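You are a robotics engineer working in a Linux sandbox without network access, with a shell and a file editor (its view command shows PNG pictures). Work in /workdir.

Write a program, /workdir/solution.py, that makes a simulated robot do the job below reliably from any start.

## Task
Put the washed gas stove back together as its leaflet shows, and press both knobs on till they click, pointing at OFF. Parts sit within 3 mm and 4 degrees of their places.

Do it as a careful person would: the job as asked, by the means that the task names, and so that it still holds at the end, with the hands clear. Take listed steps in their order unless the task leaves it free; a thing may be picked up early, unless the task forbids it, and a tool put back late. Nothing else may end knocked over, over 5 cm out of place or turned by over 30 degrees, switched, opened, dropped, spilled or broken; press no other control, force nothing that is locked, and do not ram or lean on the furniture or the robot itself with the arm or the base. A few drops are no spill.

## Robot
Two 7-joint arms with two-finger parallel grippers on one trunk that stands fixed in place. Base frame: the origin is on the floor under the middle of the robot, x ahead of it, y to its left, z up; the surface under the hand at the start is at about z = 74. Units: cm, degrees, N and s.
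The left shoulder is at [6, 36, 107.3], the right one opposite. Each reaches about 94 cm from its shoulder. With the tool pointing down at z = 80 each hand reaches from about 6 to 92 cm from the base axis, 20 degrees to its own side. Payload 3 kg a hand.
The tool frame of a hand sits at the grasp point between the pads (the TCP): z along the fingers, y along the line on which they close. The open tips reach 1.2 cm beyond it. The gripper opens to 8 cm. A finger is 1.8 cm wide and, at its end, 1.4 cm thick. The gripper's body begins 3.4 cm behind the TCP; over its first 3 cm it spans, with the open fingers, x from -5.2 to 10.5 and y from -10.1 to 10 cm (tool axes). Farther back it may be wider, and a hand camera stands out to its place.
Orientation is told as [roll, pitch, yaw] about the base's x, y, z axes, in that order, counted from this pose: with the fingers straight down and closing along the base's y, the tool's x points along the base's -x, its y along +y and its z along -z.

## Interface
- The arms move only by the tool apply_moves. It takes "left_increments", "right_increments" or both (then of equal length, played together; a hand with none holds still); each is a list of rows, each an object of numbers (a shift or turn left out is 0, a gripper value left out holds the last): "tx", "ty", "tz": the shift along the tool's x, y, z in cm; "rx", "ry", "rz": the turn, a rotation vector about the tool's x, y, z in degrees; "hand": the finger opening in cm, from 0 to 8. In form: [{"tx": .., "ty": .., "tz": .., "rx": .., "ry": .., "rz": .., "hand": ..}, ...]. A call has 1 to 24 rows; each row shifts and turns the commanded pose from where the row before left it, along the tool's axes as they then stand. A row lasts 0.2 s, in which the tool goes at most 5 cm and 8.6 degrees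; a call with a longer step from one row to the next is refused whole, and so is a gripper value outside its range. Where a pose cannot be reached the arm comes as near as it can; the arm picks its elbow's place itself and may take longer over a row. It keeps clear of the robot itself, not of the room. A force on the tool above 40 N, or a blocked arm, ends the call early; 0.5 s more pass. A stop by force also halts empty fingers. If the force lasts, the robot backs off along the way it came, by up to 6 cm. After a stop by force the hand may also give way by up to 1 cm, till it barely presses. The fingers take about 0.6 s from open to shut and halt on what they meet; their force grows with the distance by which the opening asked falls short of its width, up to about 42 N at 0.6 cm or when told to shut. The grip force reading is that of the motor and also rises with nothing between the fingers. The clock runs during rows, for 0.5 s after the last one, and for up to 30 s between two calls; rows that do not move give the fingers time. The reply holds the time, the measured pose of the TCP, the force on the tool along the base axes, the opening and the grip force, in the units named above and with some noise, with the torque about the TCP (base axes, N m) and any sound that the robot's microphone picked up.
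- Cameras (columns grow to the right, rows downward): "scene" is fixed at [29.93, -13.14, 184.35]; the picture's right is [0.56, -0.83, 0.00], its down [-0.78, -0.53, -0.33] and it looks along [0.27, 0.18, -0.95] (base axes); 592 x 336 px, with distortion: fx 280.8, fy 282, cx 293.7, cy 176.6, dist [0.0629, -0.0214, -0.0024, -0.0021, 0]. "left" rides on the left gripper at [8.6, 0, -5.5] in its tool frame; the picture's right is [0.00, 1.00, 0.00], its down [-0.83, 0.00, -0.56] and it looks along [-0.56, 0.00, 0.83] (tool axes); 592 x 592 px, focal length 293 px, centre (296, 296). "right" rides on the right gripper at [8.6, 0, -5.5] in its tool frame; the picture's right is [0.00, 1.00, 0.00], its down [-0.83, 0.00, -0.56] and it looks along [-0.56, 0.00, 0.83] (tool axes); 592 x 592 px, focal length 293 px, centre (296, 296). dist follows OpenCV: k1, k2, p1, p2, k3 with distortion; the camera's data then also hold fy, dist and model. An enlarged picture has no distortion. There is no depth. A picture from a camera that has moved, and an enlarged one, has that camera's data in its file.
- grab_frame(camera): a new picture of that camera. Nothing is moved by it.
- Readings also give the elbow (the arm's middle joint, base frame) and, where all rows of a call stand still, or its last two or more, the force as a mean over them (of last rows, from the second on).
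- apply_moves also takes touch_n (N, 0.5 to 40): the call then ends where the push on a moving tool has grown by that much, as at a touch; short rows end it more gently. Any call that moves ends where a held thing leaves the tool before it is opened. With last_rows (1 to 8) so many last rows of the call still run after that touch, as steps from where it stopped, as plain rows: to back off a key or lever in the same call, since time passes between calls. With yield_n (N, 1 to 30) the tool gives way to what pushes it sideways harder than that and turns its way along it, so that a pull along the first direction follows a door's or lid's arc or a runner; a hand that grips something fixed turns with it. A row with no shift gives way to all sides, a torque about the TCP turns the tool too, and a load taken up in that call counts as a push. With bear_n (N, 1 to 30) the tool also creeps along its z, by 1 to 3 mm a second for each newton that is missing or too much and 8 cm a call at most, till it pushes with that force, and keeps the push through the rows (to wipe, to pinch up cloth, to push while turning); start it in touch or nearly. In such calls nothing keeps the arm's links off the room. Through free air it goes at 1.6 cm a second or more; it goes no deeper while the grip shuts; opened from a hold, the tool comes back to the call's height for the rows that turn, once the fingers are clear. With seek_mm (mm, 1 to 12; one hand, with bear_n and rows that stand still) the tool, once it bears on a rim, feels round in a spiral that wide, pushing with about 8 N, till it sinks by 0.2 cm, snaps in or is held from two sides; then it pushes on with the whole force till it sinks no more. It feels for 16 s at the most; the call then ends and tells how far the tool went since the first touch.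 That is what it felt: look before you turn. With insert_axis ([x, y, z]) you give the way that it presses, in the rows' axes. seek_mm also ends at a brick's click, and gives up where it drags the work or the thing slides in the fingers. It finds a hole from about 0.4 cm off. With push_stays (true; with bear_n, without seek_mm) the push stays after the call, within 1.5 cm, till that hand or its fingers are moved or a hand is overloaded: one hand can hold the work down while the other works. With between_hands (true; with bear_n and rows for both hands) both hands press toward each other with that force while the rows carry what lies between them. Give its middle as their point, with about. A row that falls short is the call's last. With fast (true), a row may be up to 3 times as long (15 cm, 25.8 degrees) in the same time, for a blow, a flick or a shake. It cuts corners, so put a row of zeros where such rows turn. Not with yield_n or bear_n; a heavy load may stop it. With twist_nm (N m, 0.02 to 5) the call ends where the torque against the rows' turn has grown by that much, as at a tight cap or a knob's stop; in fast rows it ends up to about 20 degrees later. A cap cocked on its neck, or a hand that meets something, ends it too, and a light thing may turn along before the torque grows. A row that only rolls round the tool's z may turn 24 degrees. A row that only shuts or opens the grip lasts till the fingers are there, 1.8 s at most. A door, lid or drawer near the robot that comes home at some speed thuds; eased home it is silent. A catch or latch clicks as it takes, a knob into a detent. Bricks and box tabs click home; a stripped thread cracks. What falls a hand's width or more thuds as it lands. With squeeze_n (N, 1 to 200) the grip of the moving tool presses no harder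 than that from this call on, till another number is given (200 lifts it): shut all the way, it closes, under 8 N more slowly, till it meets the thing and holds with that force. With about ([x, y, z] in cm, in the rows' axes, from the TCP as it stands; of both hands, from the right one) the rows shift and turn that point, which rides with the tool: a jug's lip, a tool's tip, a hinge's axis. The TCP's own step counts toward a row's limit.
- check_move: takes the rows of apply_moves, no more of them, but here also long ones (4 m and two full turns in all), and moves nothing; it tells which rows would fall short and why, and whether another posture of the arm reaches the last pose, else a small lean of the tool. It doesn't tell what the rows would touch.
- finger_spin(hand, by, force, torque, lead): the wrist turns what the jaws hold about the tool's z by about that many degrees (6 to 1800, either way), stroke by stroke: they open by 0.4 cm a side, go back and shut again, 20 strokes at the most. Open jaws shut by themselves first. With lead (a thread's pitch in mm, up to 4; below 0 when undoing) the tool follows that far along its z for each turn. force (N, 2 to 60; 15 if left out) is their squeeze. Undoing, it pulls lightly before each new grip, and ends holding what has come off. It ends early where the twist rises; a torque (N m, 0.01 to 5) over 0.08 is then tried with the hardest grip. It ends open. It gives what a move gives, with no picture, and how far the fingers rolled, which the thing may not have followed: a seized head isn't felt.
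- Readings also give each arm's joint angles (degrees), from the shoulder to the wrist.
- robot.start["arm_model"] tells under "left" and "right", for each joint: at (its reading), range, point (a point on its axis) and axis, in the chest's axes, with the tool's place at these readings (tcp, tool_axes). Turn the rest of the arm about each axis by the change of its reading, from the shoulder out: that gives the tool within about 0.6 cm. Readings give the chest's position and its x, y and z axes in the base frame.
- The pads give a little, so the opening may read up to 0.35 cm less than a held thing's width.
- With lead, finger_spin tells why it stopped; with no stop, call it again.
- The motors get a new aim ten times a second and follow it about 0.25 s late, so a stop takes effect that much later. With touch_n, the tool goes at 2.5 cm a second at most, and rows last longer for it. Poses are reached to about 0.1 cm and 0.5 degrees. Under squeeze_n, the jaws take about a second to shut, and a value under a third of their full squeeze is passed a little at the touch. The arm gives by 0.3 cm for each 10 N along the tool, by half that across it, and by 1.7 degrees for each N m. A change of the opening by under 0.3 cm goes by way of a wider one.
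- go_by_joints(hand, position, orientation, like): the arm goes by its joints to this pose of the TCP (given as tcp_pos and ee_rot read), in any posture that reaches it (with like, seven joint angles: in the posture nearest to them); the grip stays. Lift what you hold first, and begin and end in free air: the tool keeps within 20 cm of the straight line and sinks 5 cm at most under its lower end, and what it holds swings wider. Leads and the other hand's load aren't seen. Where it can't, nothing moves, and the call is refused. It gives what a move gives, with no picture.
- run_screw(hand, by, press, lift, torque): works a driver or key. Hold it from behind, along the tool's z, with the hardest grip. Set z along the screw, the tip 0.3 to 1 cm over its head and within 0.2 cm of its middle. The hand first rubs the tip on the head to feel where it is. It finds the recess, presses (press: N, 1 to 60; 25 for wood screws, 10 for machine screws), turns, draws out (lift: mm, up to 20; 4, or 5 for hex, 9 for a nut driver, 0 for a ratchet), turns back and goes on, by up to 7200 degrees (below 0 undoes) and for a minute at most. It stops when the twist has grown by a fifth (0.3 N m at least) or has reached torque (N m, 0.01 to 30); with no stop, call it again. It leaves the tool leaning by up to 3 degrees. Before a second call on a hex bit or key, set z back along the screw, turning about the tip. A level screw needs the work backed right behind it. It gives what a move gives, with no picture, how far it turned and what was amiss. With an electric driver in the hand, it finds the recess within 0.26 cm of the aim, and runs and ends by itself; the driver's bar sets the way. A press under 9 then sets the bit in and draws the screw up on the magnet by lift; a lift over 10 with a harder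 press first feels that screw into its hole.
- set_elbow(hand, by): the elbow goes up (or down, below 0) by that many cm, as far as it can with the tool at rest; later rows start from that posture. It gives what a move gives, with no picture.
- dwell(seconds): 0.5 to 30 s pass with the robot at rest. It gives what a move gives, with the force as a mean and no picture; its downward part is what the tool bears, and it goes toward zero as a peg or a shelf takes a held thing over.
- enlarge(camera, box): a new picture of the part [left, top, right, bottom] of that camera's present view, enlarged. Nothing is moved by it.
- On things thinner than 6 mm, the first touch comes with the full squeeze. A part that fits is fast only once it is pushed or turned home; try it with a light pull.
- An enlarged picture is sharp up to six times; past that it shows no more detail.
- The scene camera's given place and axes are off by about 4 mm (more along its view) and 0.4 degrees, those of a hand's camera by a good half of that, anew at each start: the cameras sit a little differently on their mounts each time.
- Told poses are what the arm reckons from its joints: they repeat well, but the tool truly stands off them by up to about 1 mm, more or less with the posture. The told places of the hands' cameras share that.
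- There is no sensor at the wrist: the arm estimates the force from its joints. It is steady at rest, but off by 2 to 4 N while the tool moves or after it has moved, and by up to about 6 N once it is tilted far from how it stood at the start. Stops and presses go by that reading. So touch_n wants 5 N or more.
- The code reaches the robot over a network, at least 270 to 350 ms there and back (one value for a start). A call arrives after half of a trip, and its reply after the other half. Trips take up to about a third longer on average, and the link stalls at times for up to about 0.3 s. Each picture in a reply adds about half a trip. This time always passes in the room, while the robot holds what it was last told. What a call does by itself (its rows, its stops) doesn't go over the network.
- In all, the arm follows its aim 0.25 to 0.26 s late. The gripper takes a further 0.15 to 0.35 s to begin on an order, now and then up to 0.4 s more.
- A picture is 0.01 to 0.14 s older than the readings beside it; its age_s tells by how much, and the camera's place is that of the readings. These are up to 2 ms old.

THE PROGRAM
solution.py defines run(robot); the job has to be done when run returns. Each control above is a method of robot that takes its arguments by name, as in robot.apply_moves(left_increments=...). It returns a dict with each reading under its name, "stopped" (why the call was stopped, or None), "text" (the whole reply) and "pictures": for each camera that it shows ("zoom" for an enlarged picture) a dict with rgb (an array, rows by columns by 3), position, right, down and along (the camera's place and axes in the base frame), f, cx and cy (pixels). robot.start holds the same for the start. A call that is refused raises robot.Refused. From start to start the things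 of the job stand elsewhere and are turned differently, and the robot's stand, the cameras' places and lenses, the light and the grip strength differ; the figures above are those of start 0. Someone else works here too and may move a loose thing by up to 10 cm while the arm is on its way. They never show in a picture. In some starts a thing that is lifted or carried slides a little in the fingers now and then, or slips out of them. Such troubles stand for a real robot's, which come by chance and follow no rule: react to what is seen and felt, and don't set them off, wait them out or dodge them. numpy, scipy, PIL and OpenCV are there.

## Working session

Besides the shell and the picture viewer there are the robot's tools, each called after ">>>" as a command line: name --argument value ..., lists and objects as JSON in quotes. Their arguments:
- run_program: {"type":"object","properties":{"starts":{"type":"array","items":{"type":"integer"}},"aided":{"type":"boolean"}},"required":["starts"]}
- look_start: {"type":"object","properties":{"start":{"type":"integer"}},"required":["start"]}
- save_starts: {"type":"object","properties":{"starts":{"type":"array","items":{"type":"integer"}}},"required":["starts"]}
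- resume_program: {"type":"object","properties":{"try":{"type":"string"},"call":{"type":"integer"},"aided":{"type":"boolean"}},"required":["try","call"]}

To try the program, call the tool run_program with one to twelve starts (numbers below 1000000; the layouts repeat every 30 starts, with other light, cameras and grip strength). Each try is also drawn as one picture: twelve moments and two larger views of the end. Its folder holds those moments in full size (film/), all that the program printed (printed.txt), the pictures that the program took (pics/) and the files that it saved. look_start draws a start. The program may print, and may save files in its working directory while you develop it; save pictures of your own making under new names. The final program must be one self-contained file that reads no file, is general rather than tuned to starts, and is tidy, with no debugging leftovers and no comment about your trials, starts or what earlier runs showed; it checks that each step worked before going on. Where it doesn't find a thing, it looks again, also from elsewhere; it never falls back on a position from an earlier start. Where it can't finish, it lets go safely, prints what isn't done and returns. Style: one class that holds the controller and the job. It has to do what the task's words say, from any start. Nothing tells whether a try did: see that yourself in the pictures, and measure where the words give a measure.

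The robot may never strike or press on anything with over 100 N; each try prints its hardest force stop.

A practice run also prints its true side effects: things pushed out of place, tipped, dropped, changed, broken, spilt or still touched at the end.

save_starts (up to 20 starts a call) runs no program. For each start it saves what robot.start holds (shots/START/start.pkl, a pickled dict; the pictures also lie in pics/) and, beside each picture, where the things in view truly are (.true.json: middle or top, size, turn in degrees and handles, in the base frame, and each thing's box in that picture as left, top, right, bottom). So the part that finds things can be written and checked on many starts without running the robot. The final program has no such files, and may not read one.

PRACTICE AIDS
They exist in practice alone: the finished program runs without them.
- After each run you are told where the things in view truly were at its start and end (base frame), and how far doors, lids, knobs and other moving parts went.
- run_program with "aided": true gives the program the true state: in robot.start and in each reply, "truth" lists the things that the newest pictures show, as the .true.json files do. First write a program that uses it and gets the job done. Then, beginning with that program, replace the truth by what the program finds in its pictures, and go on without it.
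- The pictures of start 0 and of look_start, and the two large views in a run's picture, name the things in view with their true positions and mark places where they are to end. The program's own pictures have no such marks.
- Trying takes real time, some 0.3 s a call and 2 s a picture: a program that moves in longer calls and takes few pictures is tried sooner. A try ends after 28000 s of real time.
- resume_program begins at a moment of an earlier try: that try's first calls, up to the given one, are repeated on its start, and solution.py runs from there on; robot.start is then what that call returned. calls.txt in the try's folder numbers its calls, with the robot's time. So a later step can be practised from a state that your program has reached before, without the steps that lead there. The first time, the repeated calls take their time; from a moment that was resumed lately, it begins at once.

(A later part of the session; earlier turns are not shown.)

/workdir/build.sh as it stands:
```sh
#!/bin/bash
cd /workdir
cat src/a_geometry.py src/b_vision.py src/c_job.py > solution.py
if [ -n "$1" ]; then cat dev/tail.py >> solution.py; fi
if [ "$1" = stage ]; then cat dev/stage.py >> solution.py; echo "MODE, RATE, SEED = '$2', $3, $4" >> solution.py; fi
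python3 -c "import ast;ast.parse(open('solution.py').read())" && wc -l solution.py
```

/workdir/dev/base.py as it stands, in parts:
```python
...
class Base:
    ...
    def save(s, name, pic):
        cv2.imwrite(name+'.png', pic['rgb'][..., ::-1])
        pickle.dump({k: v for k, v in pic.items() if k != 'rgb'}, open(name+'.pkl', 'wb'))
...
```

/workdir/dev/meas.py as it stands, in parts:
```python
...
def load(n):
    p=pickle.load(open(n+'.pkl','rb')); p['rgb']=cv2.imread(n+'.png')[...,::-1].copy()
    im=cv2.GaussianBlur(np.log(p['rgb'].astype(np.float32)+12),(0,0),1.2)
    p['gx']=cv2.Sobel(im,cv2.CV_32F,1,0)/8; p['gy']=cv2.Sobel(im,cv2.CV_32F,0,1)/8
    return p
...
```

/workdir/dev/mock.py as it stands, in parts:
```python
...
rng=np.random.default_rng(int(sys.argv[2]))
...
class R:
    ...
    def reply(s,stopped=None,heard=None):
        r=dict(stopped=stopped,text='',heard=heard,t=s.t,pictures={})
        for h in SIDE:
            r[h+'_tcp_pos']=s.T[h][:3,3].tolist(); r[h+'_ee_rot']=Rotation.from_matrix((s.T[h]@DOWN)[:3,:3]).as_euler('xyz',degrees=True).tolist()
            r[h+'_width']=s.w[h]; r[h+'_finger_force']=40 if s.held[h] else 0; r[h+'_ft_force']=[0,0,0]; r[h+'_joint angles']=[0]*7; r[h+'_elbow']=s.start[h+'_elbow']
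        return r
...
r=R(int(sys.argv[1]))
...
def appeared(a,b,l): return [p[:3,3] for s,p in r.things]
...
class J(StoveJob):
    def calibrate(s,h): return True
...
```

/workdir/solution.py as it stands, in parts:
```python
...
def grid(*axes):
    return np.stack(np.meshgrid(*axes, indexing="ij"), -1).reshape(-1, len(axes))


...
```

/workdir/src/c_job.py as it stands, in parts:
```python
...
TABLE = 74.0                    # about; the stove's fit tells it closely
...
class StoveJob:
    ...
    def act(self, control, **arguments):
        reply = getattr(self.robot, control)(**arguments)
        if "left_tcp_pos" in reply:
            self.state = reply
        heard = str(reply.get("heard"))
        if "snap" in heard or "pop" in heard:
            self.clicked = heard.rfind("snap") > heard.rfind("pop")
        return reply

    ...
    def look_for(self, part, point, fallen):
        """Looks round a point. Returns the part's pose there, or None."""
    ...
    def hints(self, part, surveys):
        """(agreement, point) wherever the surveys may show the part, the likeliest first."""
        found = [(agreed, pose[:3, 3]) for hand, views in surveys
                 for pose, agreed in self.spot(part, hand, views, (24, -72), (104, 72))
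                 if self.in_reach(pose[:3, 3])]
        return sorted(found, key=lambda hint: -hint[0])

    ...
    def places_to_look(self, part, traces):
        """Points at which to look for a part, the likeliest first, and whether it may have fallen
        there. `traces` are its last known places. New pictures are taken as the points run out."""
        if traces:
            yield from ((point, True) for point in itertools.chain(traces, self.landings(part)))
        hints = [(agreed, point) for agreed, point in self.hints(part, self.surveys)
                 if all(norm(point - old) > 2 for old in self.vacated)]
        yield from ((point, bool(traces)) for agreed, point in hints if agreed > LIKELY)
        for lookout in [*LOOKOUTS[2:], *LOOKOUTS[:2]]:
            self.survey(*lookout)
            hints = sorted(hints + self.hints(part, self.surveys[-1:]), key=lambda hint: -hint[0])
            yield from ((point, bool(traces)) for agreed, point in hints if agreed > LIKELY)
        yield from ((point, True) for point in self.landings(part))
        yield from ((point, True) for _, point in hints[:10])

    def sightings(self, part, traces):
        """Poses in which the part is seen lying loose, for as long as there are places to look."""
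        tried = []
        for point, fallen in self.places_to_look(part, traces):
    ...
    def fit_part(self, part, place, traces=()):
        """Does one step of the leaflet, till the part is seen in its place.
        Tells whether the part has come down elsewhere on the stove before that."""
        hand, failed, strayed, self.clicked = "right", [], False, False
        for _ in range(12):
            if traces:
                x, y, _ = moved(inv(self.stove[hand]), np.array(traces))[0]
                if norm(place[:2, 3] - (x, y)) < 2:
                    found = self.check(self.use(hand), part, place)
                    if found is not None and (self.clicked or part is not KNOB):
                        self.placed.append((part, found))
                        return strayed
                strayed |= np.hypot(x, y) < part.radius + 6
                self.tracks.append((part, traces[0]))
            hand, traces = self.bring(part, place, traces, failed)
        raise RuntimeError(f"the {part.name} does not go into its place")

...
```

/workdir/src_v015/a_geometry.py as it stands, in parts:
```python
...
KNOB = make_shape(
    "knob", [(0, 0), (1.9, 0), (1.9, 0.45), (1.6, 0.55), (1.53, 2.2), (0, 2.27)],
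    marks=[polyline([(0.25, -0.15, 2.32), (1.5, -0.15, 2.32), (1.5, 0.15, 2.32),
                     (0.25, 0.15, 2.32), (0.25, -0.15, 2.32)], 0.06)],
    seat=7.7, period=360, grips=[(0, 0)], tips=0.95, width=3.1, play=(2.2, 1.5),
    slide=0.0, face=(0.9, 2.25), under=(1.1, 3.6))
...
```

>>> run_program --starts '[76,77,78,79]'

```text
start 76: the program ran to its end; ended at 733 s after 260 calls; force stops 0; side effects: none; picture: runs/019_start76/film.png
truly, at the start (base frame, cm): drip ring middle [50.2, 24.1, 75.0], turned -107.0 degrees; burner base middle [77.9, 18.8, 75.1], turned 36.0 degrees; brass flame ring middle [83.2, 33.8, 74.9], turned -126.0 degrees; burner ring cover middle [71.3, -29.2, 74.5], turned -176.0 degrees; brass crown middle [81.9, -34.3, 75.7], turned 179.0 degrees; crown cover middle [69.6, -43.5, 74.7], turned 99.0 degrees; pan support middle [47.9, -30.7, 76.6], turned 9.0 degrees; stove knob middle [44.3, 40.2, 75.1], turned 47.0 degrees; stove knob middle [66.9, 27.2, 75.1], turned 47.0 degrees; gas stove middle [64.6, -4.0, 78.6], turned -90.0 degrees
truly, at the end (base frame, cm): drip ring middle [65.4, -4.0, 81.2], turned -138.0 degrees; burner base middle [65.4, -4.0, 81.7], turned -9.0 degrees; brass flame ring middle [65.4, -4.0, 83.2], turned -127.0 degrees; burner ring cover middle [65.4, -3.9, 84.1], turned -163.0 degrees; crown cover middle [65.3, -4.0, 84.8], turned 129.0 degrees; pan support middle [65.3, -4.0, 84.1], turned 0.0 degrees; stove knob middle [54.1, 6.6, 82.8], turned -89.0 degrees; stove knob middle [54.1, -14.6, 82.8], turned -90.0 degrees; green mould lid middle [53.0, -54.5, 74.7], turned -90.0 degrees; kulfi mould middle [51.9, -65.8, 75.2], turned 164.0 degrees; pink mould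 lid middle [61.0, -54.5, 74.7], turned -90.0 degrees; kulfi mould middle [60.1, -65.7, 75.2], turned 161.0 degrees
The stove is together, and both knobs are on at OFF.

start 77: the program ran to its end; ended at 717 s after 258 calls; force stops 0; side effects: none; picture: runs/019_start77/film.png
truly, at the start (base frame, cm): drip ring middle [58.5, 23.5, 75.0], turned -90.0 degrees; burner base middle [75.6, 24.2, 75.1], turned 49.0 degrees; brass flame ring middle [92.6, 34.3, 74.9], turned -162.0 degrees; burner ring cover middle [77.0, -27.5, 74.5], turned -87.0 degrees; brass crown middle [75.1, -38.2, 75.7], turned -139.0 degrees; crown cover middle [87.5, -45.7, 74.7], turned -121.0 degrees; pan support middle [55.8, -32.6, 76.6], turned -18.0 degrees; stove knob middle [40.7, 11.6, 75.1], turned -178.0 degrees; stove knob middle [55.7, 37.2, 75.1], turned 55.0 degrees; gas stove middle [64.6, -4.0, 78.6], turned -90.0 degrees
truly, at the end (base frame, cm): drip ring middle [65.4, -4.0, 81.2], turned -105.0 degrees; burner base middle [65.3, -4.1, 81.7], turned 34.0 degrees; brass flame ring middle [65.4, -4.1, 83.2], turned 166.0 degrees; burner ring cover middle [65.4, -4.0, 84.1], turned -58.0 degrees; crown cover middle [65.3, -4.1, 84.8], turned -61.0 degrees; pan support middle [65.3, -4.0, 84.1], turned 0.0 degrees; stove knob middle [54.1, -14.6, 82.8], turned -91.0 degrees; stove knob middle [54.1, 6.6, 82.8], turned -90.0 degrees; green mould lid middle [53.0, -54.5, 74.7], turned -90.0 degrees; kulfi mould middle [51.9, -65.8, 75.2], turned 164.0 degrees; pink mould lid middle [61.0, -54.5, 74.7], turned -90.0 degrees; kulfi mould middle [60.1, -65.7, 75.2], turned 161.0 degrees
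The stove is together, and both knobs are on at OFF.

start 78: the program ran to its end; ended at 696 s after 256 calls; force stops 0; side effects: none; picture: runs/019_start78/film.png
truly, at the start (base frame, cm): drip ring middle [58.8, 23.3, 75.0], turned -94.0 degrees; burner base middle [82.1, 20.6, 75.1], turned 79.0 degrees; brass flame ring middle [81.0, 38.7, 74.9], turned 29.0 degrees; burner ring cover middle [72.3, -28.0, 74.5], turned -57.0 degrees; brass crown middle [85.7, -35.2, 75.7], turned -143.0 degrees; crown cover middle [73.8, -42.5, 74.7], turned -119.0 degrees; pan support middle [49.6, -37.6, 76.6], turned 139.0 degrees; stove knob middle [43.9, 37.3, 75.1], turned -99.0 degrees; stove knob middle [68.8, 38.0, 75.1], turned -9.0 degrees; gas stove middle [69.6, -4.0, 78.6], turned -90.0 degrees; pink mould lid middle [66.0, -54.5, 74.7], turned -90.0 degrees; green mould lid middle [58.0, -54.5, 74.7], turned -90.0 degrees; yellow mould lid middle [74.0, -54.5, 74.7], turned -90.0 degrees
truly, at the end (base frame, cm): drip ring middle [70.3, -4.0, 81.2], turned -108.0 degrees; burner base middle [70.3, -4.0, 81.7], turned 78.0 degrees; brass flame ring middle [70.3, -4.0, 83.2], turned -90.0 degrees; burner ring cover middle [70.3, -3.9, 84.1], turned -10.0 degrees; brass crown middle [70.3, -4.0, 83.1], turned -115.0 degrees; crown cover middle [70.3, -3.9, 84.8], turned -89.0 degrees; pan support middle [70.4, -3.9, 84.1], turned -180.0 degrees; stove knob middle [59.1, -14.6, 82.8], turned -89.0 degrees; green mould lid middle [58.0, -54.5, 74.7], turned -90.0 degrees; kulfi mould middle [56.9, -65.8, 75.2], turned 164.0 degrees; pink mould lid middle [66.0, -54.5, 74.7], turned -90.0 degrees
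The stove is together, and both knobs are on at OFF.

start 79: the program ran to its end; ended at 947 s after 339 calls; force stops 0; side effects: none; picture: runs/019_start79/film.png
truly, at the start (base frame, cm): drip ring middle [62.7, 26.1, 75.0], turned -90.0 degrees; burner base middle [82.0, 25.9, 75.1], turned 102.0 degrees; brass flame ring middle [84.2, 39.1, 74.9], turned 55.0 degrees; burner ring cover middle [80.3, -21.2, 74.5], turned 87.0 degrees; brass crown middle [89.3, -37.9, 75.7], turned -37.0 degrees; crown cover middle [75.4, -31.0, 74.7], turned 21.0 degrees; pan support middle [56.7, -26.4, 76.6], turned -167.0 degrees; stove knob middle [42.3, 30.4, 75.1], turned 57.0 degrees; stove knob middle [72.8, 39.4, 75.1], turned -114.0 degrees; gas stove middle [69.6, 1.0, 78.6], turned -90.0 degrees
truly, at the end (base frame, cm): drip ring middle [70.1, 1.0, 81.2], turned -105.0 degrees; burner base middle [70.2, 1.0, 81.7], turned 115.0 degrees; brass flame ring middle [70.3, 1.0, 83.2], turned 20.0 degrees; burner ring cover middle [70.3, 1.0, 84.1], turned 128.0 degrees; pan support middle [70.3, 1.0, 84.1], turned 180.0 degrees; stove knob middle [59.1, -9.6, 82.8], turned -90.0 degrees; kulfi mould middle [56.9, -60.8, 75.2], turned 164.0 degrees; green mould lid middle [58.0, -49.5, 74.7], turned -90.0 degrees; kulfi mould middle [65.1, -60.7, 75.2], turned 161.0 degrees; pink mould lid middle [66.0, -49.5, 74.7], turned -90.0 degrees
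The stove is together, and both knobs are on at OFF.
```

View /workdir/runs/019_start79/film.png

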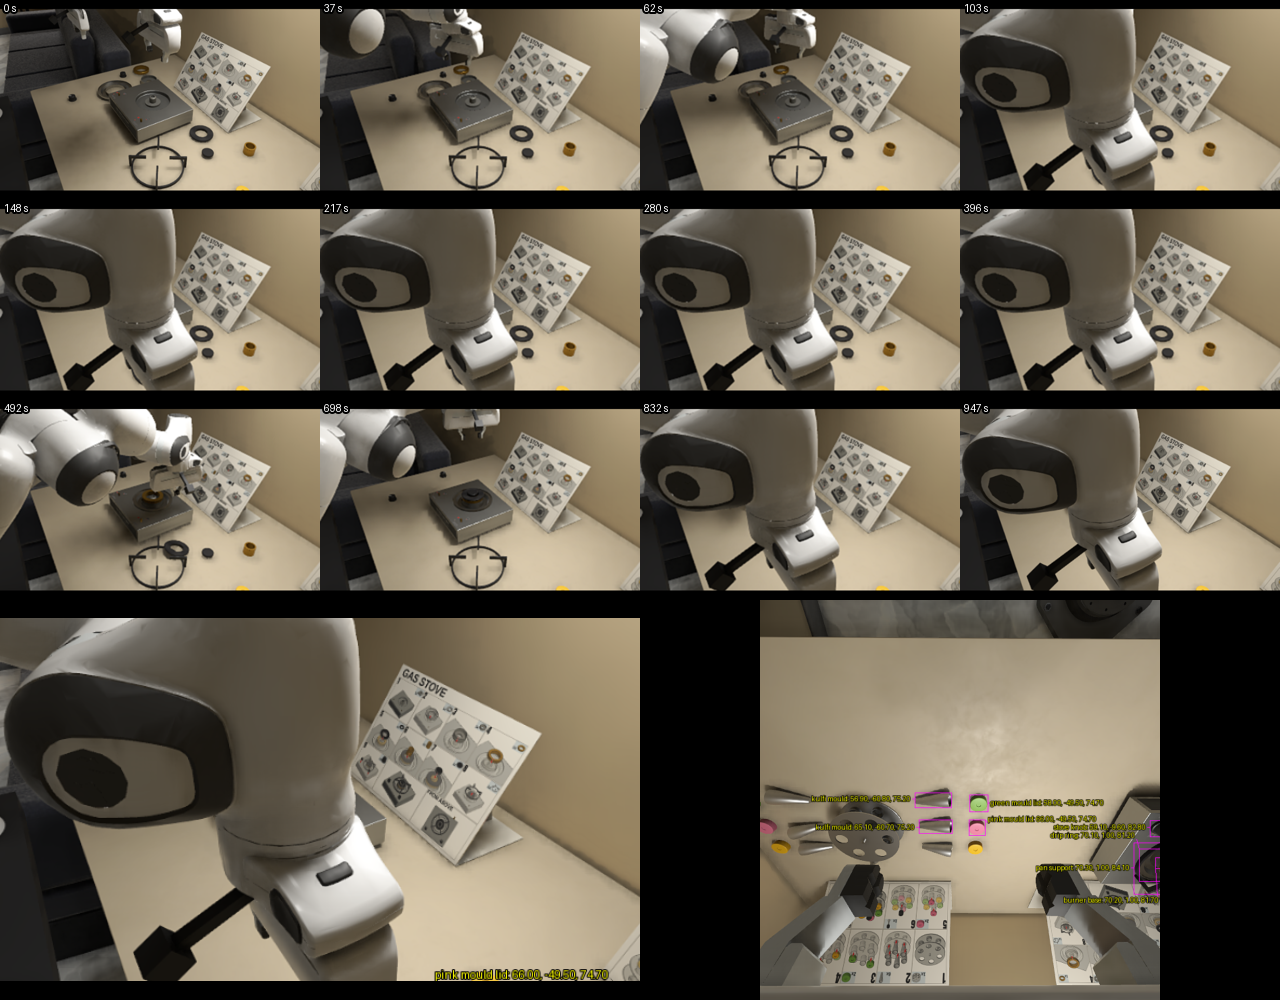

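```bash
cd /workdir && ls runs/019_start79/pics | grep png | tail -32 | tr '\n' ' '; ls runs/019_start79/film; ls runs/019_start78/pics | grep png | tail -22 | tr '\n' ' '; tail -5 runs/019_start79/calls.txt
```

```text
276_right.png 278_right.png 280_right.png 286_right.png 295_zoom.png 297_zoom.png 300_right.png 302_right.png 306_right.png 312_right.png 318_zoom.png 320_zoom.png 325_left.png 327_left.png 329_left.png 335_left.png 336_zoom.png 343_zoom.png 345_zoom.png 348_right.png 350_right.png 354_left.png 356_left.png 359_left.png 361_left.png 363_left.png 370_left.png 371_zoom.png 373_left.png 374_zoom.png 386_zoom.png 388_zoom.png 00_0s.png
01_37s.png
02_62s.png
03_103s.png
04_148s.png
05_217s.png
06_280s.png
07_396s.png
08_492s.png
09_698s.png
10_832s.png
11_947s.png
222_zoom.png 225_zoom.png 228_right.png 230_right.png 234_right.png 241_right.png 250_zoom.png 252_zoom.png 256_left.png 258_left.png 260_left.png 266_left.png 267_zoom.png 274_zoom.png 276_zoom.png 278_left.png 280_left.png 282_left.png 290_left.png 291_zoom.png 297_zoom.png 299_zoom.png 335 936.7 s apply_moves
336 937.0 s enlarge
337 939.5 s apply_moves
338 939.8 s enlarge
339 946.4 s apply_moves
```

```bash
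cd /workdir && cat > dev/sheet.py <<'E'
import sys, glob, os
from PIL import Image, ImageDraw
out, size, cols = sys.argv[1], int(sys.argv[2]), int(sys.argv[3]); fs = sys.argv[4:]
rows = -(-len(fs) // cols); S = Image.new('RGB', (cols * size, rows * size))
for k, f in enumerate(fs):
    im = Image.open(f).convert('RGB'); im.thumbnail((size, size)); d = ImageDraw.Draw(im)
    t = f.split('/')[-3].split('_')[-1] + ' ' + os.path.basename(f)[:-4]; d.rectangle((0, 0, 6 * len(t) + 4, 11), fill='black'); d.text((2, 0), t, fill='yellow')
    S.paste(im, (k % cols * size, k // cols * size))
S.save(out)
E
python3 dev/sheet.py pics/s1.png 320 4 runs/019_start79/pics/{320_zoom,345_zoom,354_left,388_zoom}.png runs/019_start78/pics/{252_zoom,276_zoom,278_left,299_zoom}.png
python3 dev/sheet.py pics/s2.png 160 9 $(ls runs/019_start79/pics/*.png | awk -F/ '{n=substr($NF,1,3)+0; if(n>52 && n<195) print}')
```

```text
(no output)
```

View /workdir/pics/s1.png

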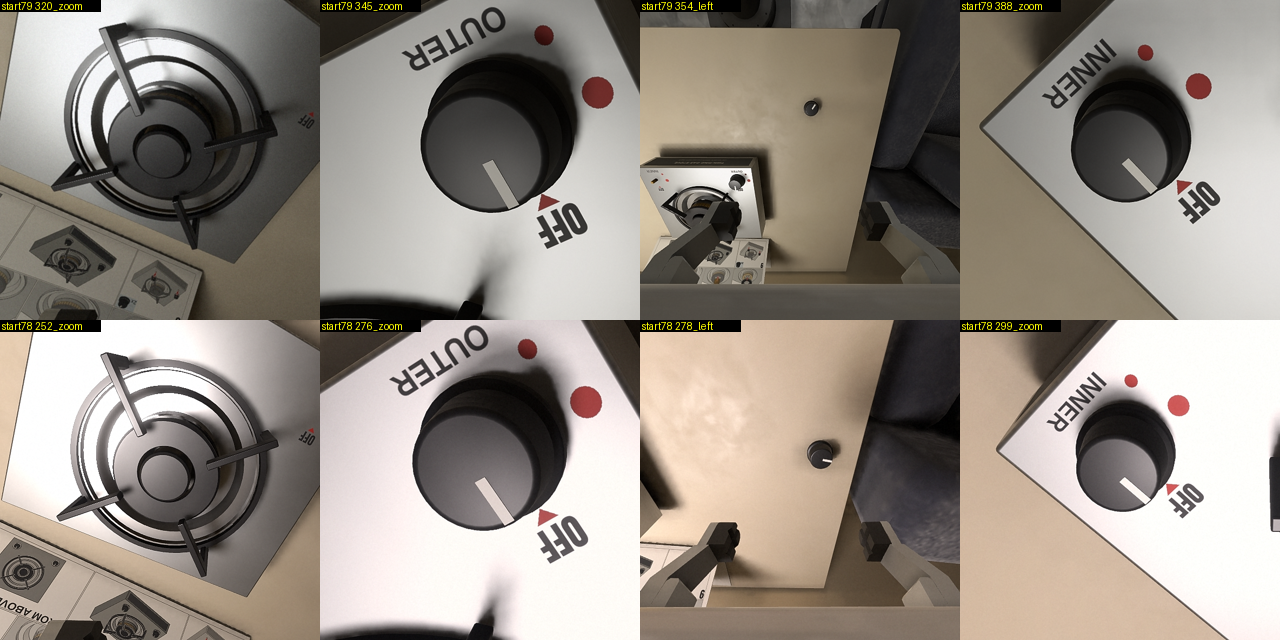

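View /workdir/pics/s2.png

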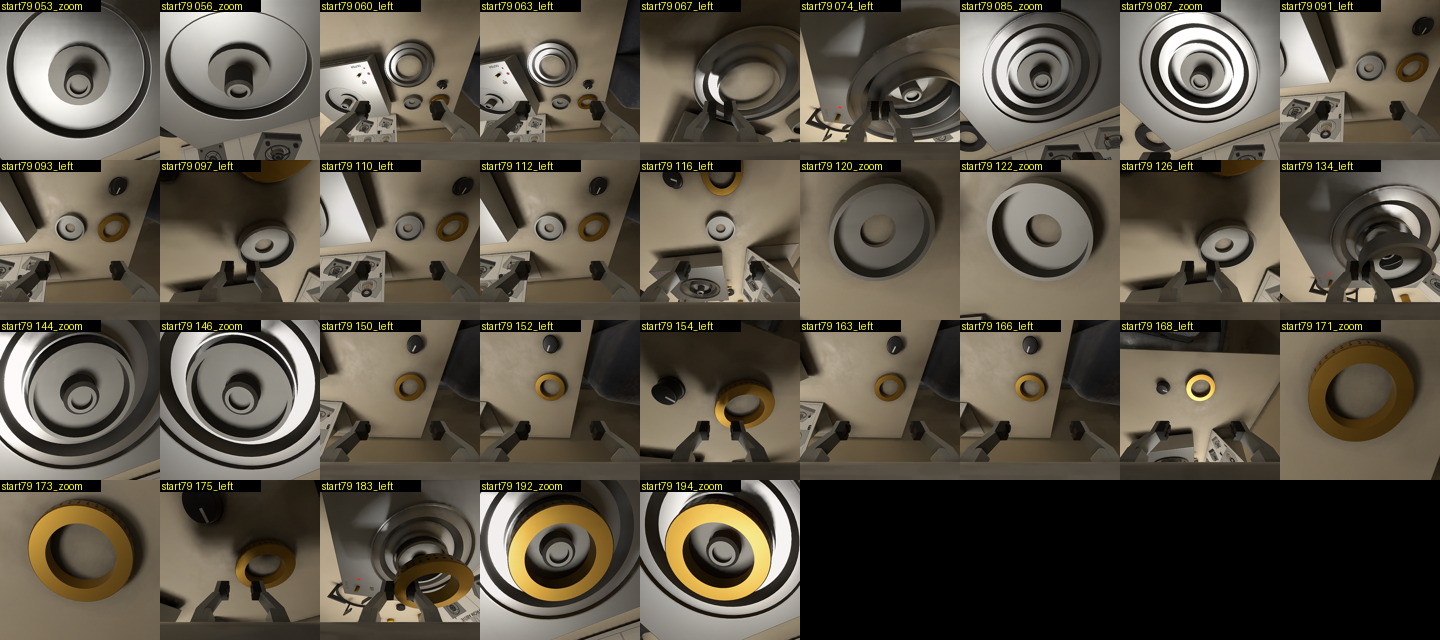

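```bash
cd /workdir && sed -n '66,82p;106,120p' runs/019_start79/calls.txt | tr '\n' ';'; echo; python3 - <<'E'
import pickle,numpy as np
for k in range(20):
    s=pickle.load(open(f'shots/{k}/start.pkl','rb'))['pictures']['scene']; print(k,np.round(s['position']),round(s['f']),end=' | ')
E
python3 dev/sheet.py pics/s3.png 256 5 $(for d in runs/01[589]_start* runs/014_start6[0146] ; do ls $d/pics/*_scene.png | sed -n 2p; done)
```

```text
66 189.3 s apply_moves;67 194.6 s apply_moves;68 195.0 s grab_frame;69 197.2 s apply_moves;70 197.6 s grab_frame;71 204.7 s apply_moves;72 207.3 s apply_moves;73 207.7 s grab_frame;74 210.0 s apply_moves;75 212.9 s apply_moves;76 214.5 s apply_moves;77 216.5 s apply_moves;78 219.1 s apply_moves;79 220.7 s apply_moves;80 222.8 s apply_moves;81 228.1 s apply_moves;82 230.1 s go_by_joints;106 304.1 s apply_moves;107 305.8 s apply_moves;108 307.8 s apply_moves;109 310.7 s apply_moves;110 315.2 s apply_moves;111 316.6 s go_by_joints;112 322.3 s apply_moves;113 322.6 s enlarge;114 325.1 s apply_moves;115 325.4 s enlarge;116 334.3 s apply_moves;117 339.4 s apply_moves;118 339.7 s grab_frame;119 342.0 s apply_moves;120 342.3 s grab_frame;
0 [ 30. -13. 184.] 281 | 1 [ 22. -32. 217.] 459 | 2 [   8. -100.  163.] 461 | 3 [ 24. -77. 147.] 398 | 4 [ 33. -29. 190.] 355 | 5 [ 23. -32. 223.] 461 | 6 [ 23. -20. 216.] 461 | 7 [ 41. -11. 197.] 315 | 8 [  9.  80. 126.] 437 | 9 [ 35. -28. 187.] 359 | 10 [ 46. -17. 190.] 281 | 11 [ 26. -41. 219.] 461 | 12 [ 27. -12. 219.] 461 | 13 [ 34. -26. 187.] 333 | 14 [ 36. -27. 187.] 334 | 15 [ 41. -25. 187.] 299 | 16 [ 20. -91. 182.] 461 | 17 [ 39. -25. 188.] 330 | 18 [  6. -71. 143.] 364 | 19 [ 42.  10. 192.] 383 | 
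```

View /workdir/pics/s3.png

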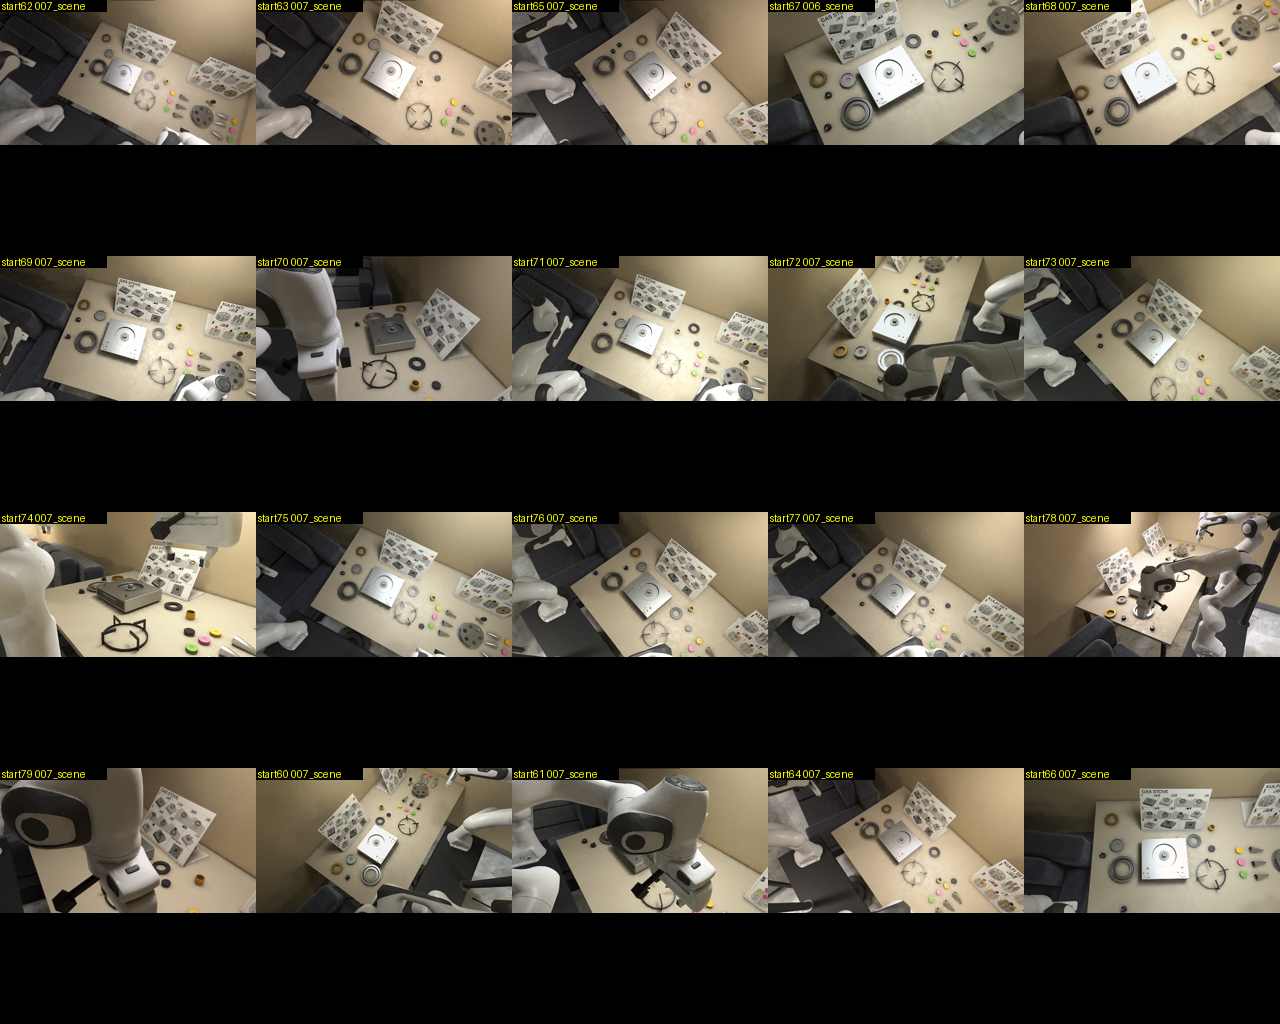

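```bash
cd /workdir && python3 - <<'E'
p='src/c_job.py'; s=open(p).read()
old='''        yield from ((point, True) for _, point in hints[:10])
'''
new='''        yield from ((point, True) for _, point in hints[:10])
        last = traces[0] if traces else self.stove["right"][:3, 3]
        sweep = filter(self.in_reach, grid(range(30, 100, 13), range(-65, 66, 13), [TABLE]))
        yield from ((point, True) for point in sorted(sweep, key=lambda p: norm(p - last))[:30])
'''
assert old in s; s=s.replace(old,new)
old='''        heard = str(reply.get("heard"))
'''
new='''        if "left the tool" in str(reply.get("stopped")):
            print("The part has slipped out of the fingers.")
        heard = str(reply.get("heard"))
'''
assert old in s; s=s.replace(old,new)
old='''                self.tracks.append((part, traces[0]))
'''
new='''                self.tracks.append((part, traces[0]))
                print(f"The {part.name} is not in its place yet; taking it anew.")
'''
assert old in s; s=s.replace(old,new)
open(p,'w').write(s)
E
./build.sh && awk 'length>100{print FILENAME": "FNR": "length}' solution.py; cat dev/mock.py | head -90
```

```text
1486 solution.py
"""Kinematic mock with truth in place of vision: catches logic errors only."""
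exec(open('/workdir/dev/load.py').read())
rng=np.random.default_rng(int(sys.argv[2]))
P=float(sys.argv[3])
class R:
    class Refused(Exception): pass
    def __init__(s,i):
        s.start=pickle.load(open(f'/workdir/shots/{i}/start.pkl','rb'))
        s.things=[[NAMES[t['name']],true_pose(t)] for t in truth_of(i) if t['name'] in NAMES]
        s.st=[p for a,p in s.things if a is STOVE][0]
        j=StoveJob(s); s.T={h:j.tool(h) for h in SIDE}; s.w={h:8. for h in SIDE}; s.held={h:None for h in SIDE}; s.t=0; s.n=0
    def reply(s,stopped=None,heard=None):
        r=dict(stopped=stopped,text='',heard=heard,t=s.t,pictures={})
        for h in SIDE:
            r[h+'_tcp_pos']=s.T[h][:3,3].tolist(); r[h+'_ee_rot']=Rotation.from_matrix((s.T[h]@DOWN)[:3,:3]).as_euler('xyz',degrees=True).tolist()
            r[h+'_width']=s.w[h]; r[h+'_finger_force']=40 if s.held[h] else 0; r[h+'_ft_force']=[0,0,0]; r[h+'_joint angles']=[0]*7; r[h+'_elbow']=s.start[h+'_elbow']
        return r
    def drop(s,th):
        tip=rng.choice([0,15,90,180] if th[0].under else [0,15]) 
        a=spin(rng.uniform(0,360))@frame(turn=(0,tip,0))@spin(rng.uniform(0,360))
        a[:2,3]=th[1][:2,3]+rng.normal(size=2)*2
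        sk=moved(a,th[0].skin); H=surface_heights(sk[:,:2],[tuple(t) for t in s.things if t is not th],74.)
        a[2,3]=(H-sk[:,2]).max(); th[1]=a; print('     DROP',th[0].name,F(a))
    def apply_moves(s,left_increments=None,right_increments=None,**k):
        s.n+=1; heard=None
        for h,rows in (('left',left_increments),('right',right_increments)):
            if not rows: continue
            assert len(rows)<=24
            for r in rows:
                d=[r.get(x,0) for x in ('tx','ty','tz')]; t=[r.get(x,0) for x in ('rx','ry','rz')]
                assert norm(d)<=5 and norm(t)<=8.6,(d,t)
                s.T[h]=s.T[h]@frame(d,t); s.t+=.2
                if 'hand' in r:
                    assert 0<=r['hand']<=8
                    if r['hand']==0:
                        c=min(s.things,key=lambda th:distance_to(th[0],th[1],s.T[h][None,:3,3]+.6*s.T[h][:3,2])[0] if th[0] is not STOVE else 9)
                        s.held[h]=(c,inv(s.T[h])@c[1]); s.w[h]=c[0].width if s.held[h][1][2,2]<0 else c[0].under[1]
                    else:
                        s.w[h]=r['hand']
                        if s.held[h]:
                            th=s.held[h][0]; s.held[h]=None
                            if s.held[OTHER[h]]: print('   passed',th[0].name,F(s.T[h]@DOWN),F(s.T[OTHER[h]]@DOWN),s.T[h][:3,0].round(1),s.T[OTHER[h]][:3,0].round(1))
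                            if 3<lean(th[1])<120 and th[1][2,3]<77.5 and th[0].under:
                                if lean(th[1])<50: th[1]=frame((*th[1][:2,3],74),(0,0,heading(th[1])))
                                print('   released',F(th[1]))
                            for p,at in STEPS:
                                if p is th[0] and norm((s.st@at-th[1])[:3,3])<p.slide+.7: th[1][:3,3]=(s.st@at)[:3,3]
                if s.held[h]:
                    th=s.held[h][0]; th[1]=s.T[h]@s.held[h][1]
                    if k.get('touch_n',0)>15: heard='snap'
                    elif rng.random()<P/40:
                        s.held[h]=None; s.w[h]=0; s.drop(th); return s.reply('left the tool')
        return s.reply(None,heard)
    def go_by_joints(s,hand,position,orientation,like=None):
        T=frame(position); T[:3,:3]=Rotation.from_euler('xyz',orientation,degrees=True).as_matrix(); s.T[hand]=T@DOWN
        if s.held[hand]: s.held[hand][0][1]=s.T[hand]@s.held[hand][1]
        return s.reply()
    def grab_frame(s,camera): return dict(pictures={camera:camera},stopped=None,text='')
    def enlarge(s,camera,box):
        assert 0<=box[0]<box[2]<=592 and 0<=box[1]<box[3]<=592,box
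        return dict(pictures={'zoom':camera},stopped=None,text='')
r=R(int(sys.argv[1]))
def make_view(picture,mount,tool,width): return SimpleNamespace(camera=tool@CAMERA,told=tool@CAMERA,open=np.ones((592,592),np.uint8),f=293,centre=np.array([296,296.]))
def stereo_points(a,b): return np.zeros((0,3))
def without(v,s): return v
def colour_fits(*a): return True
def best_turn(s,p,v,per,blur=2): return p
def pointed(p,v): return p
def ported(p,v,o): return p
def appeared(a,b,l): return [p[:3,3] for s,p in r.things]
def mine(shape): return [p for a,p in r.things if a.name==shape.name or (shape is BURNER and a is STOVE)]
def scan(shape,view,att,low,high,others=(),count=6): return [p for p in mine(shape) if lean(p)<3 and p[2,3]<74.4 and (p[:2,3]>low).all() and (p[:2,3]<high).all()]
def rummage(shape,views,point,solids,floor,reach=9): return [p for p in mine(shape) if norm(p[:2,3]-point[:2])<reach]
def fit(things,views,spread,others=(),pivot=None):
    s,p=things[0]; q=min(mine(s),key=lambda q:norm(q[:3,3]-p[:3,3]))
    if norm(q[:3,3]-p[:3,3])>1 or lean(inv(p)@q)>12: return p,.1
    return (q if getattr(s,'period',1) else q@spin(-heading(inv(p)@q))),.8
class J(StoveJob):
    def calibrate(s,h): return True
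    def find_table_ends(s): s.table_ends={'left':r.st[1,3]+48}; s.forget()
    def plan(s,part,pose,*a,**k):
        x=super().plan(part,pose,*a,**k); print('plan',part.name,F(pose),len(a[0].poses),x[0],x[0] and F(x[1]@DOWN),flush=True); return x
J(r).run(); print(r.n,r.t)
```

```bash
cd /workdir && python3 - <<'E'
s=open('dev/mock.py').read()
s=s.replace("def appeared(a,b,l): return [p[:3,3] for s,p in r.things]","def appeared(a,b,l): return []")
s=s.replace("elif rng.random()<P/40:","elif th[0] is KNOB and not getattr(s,'did',0) and th[1][2,3]>80:\n                        s.did=1; th[1][:2,3]=(38,-22) if P else (-60,0)")
s=s.replace("tip=rng.choice([0,15,90,180] if th[0].under else [0,15]) ","tip=90")
s=s.replace("    def calibrate(s,h)","    def look_for(s,p,pt,f):\n        x=super().look_for(p,pt,f)\n        if x is None: print('miss',pt[:2].round(),end=' ')\n        return x\n    def calibrate(s,h)")
open('dev/mock2.py','w').write(s)
E
(timeout 560 python3 dev/mock2.py 3 1 1 > /tmp/m1.txt 2>&1 &  timeout 560 python3 dev/mock2.py 3 1 0 > /tmp/m2.txt 2>&1; wait); tail -n 14 /tmp/m1.txt | cut -c1-700; echo ----; tail -n 7 /tmp/m2.txt | cut -c1-900
```

```text
plan crown cover (78.90 -36.50 74.00 h-12.0 l0.0) 24 right (0.00 0.00 1.65 h60.0 l0.0)
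plan pan support (47.70 -37.30 74.00 h-148.0 l0.0) 4 right (-3.68 -3.68 4.80 h-135.0 l0.0)
plan knob (44.70 40.60 74.00 h-30.0 l0.0) 1 left (0.00 0.00 2.24 h-30.0 l8.0)
     DROP knob (38.66 -24.61 75.90 h166.4 l90.0)
The part has slipped out of the fingers.
The knob is not in its place yet; taking it anew.
miss [45. 41.] plan knob (60.90 39.10 74.00 h-32.0 l0.0) 1 left (0.00 0.00 2.15 h135.0 l0.0)
miss [45. 41.] miss [69.  0.] miss [ 69. -13.] miss [56.  0.] miss [ 56. -13.] miss [82.  0.] miss [69. 13.] miss [ 82. -13.] miss [56. 13.] miss [ 69. -26.] miss [43.  0.] miss [82. 13.] miss [ 56. -26.] miss [ 43. -13.] miss [ 82. -26.] miss [43. 13.] miss [95.  0.] miss [69. 26.] miss [ 95. -13.] plan knob (38.66 -24.61 75.90 h166.4 l90.0) 1 None None
plan knob (38.66 -24.61 75.90 h166.4 l90.0) 72 left (0.00 0.00 2.27 h15.0 l48.0)
   released (38.66 -24.61 74.00 h-105.0 l0.0)
The knob is not in its place yet; taking it anew.
plan knob (38.66 -24.61 74.00 h-105.0 l0.0) 1 right (0.00 0.00 2.24 h165.0 l8.0)
The stove is together, and both knobs are on at OFF.
286 690.40000000002
----
     DROP knob (-59.34 -2.61 75.90 h166.4 l90.0)
The part has slipped out of the fingers.
The knob is not in its place yet; taking it anew.
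miss [45. 41.] plan knob (60.90 39.10 74.00 h-32.0 l0.0) 1 left (0.00 0.00 2.15 h135.0 l0.0)
miss [45. 41.] miss [69.  0.] miss [ 69. -13.] miss [56.  0.] miss [ 56. -13.] miss [82.  0.] miss [69. 13.] miss [ 82. -13.] miss [56. 13.] miss [ 69. -26.] miss [43.  0.] miss [82. 13.] miss [ 56. -26.] miss [ 43. -13.] miss [ 82. -26.] miss [43. 13.] miss [95.  0.] miss [69. 26.] miss [ 95. -13.] miss [ 43. -26.] miss [56. 26.] miss [95. 13.] miss [82. 26.] miss [ 69. -39.] miss [30.  0.] miss [ 56. -39.] miss [ 30. -13.] miss [ 95. -26.] miss [43. 26.] miss [ 82. -39.] miss [30. 13.] Giving up: the knob is not found where a hand can take it
Not done: knob
296 745.6000000000325
```

```bash
cd /workdir && python3 - <<'E'
p='src/c_job.py'; s=open(p).read()
old='''        last = traces[0] if traces else self.stove["right"][:3, 3]
'''
new='''        last = next((point for which, point in self.tracks[::-1] if which is part),
                    self.stove["right"][:3, 3])
'''
assert old in s; s=s.replace(old,new)
open(p,'w').write(s)
E
./build.sh && timeout 560 python3 dev/mock2.py 3 1 0 2>&1 | tail -n 4 | cut -c1-200; cp -r src src_v020; md5sum solution.py
```

```text
1487 solution.py
miss [45. 41.] plan knob (60.90 39.10 74.00 h-32.0 l0.0) 1 left (0.00 0.00 2.15 h135.0 l0.0)
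miss [45. 41.] miss [56. 39.] miss [43. 26.] miss [30. 39.] miss [56. 26.] miss [30. 26.] miss [69. 39.] miss [43. 13.] miss [69. 26.] miss [56. 13.] miss [30. 13.] miss [69. 13.] miss [82. 39.] miss 
Not done: knob
277 678.0000000000172
ccd6639ae8cb5d1a0ad4e3a8e9fe5287  solution.py
```

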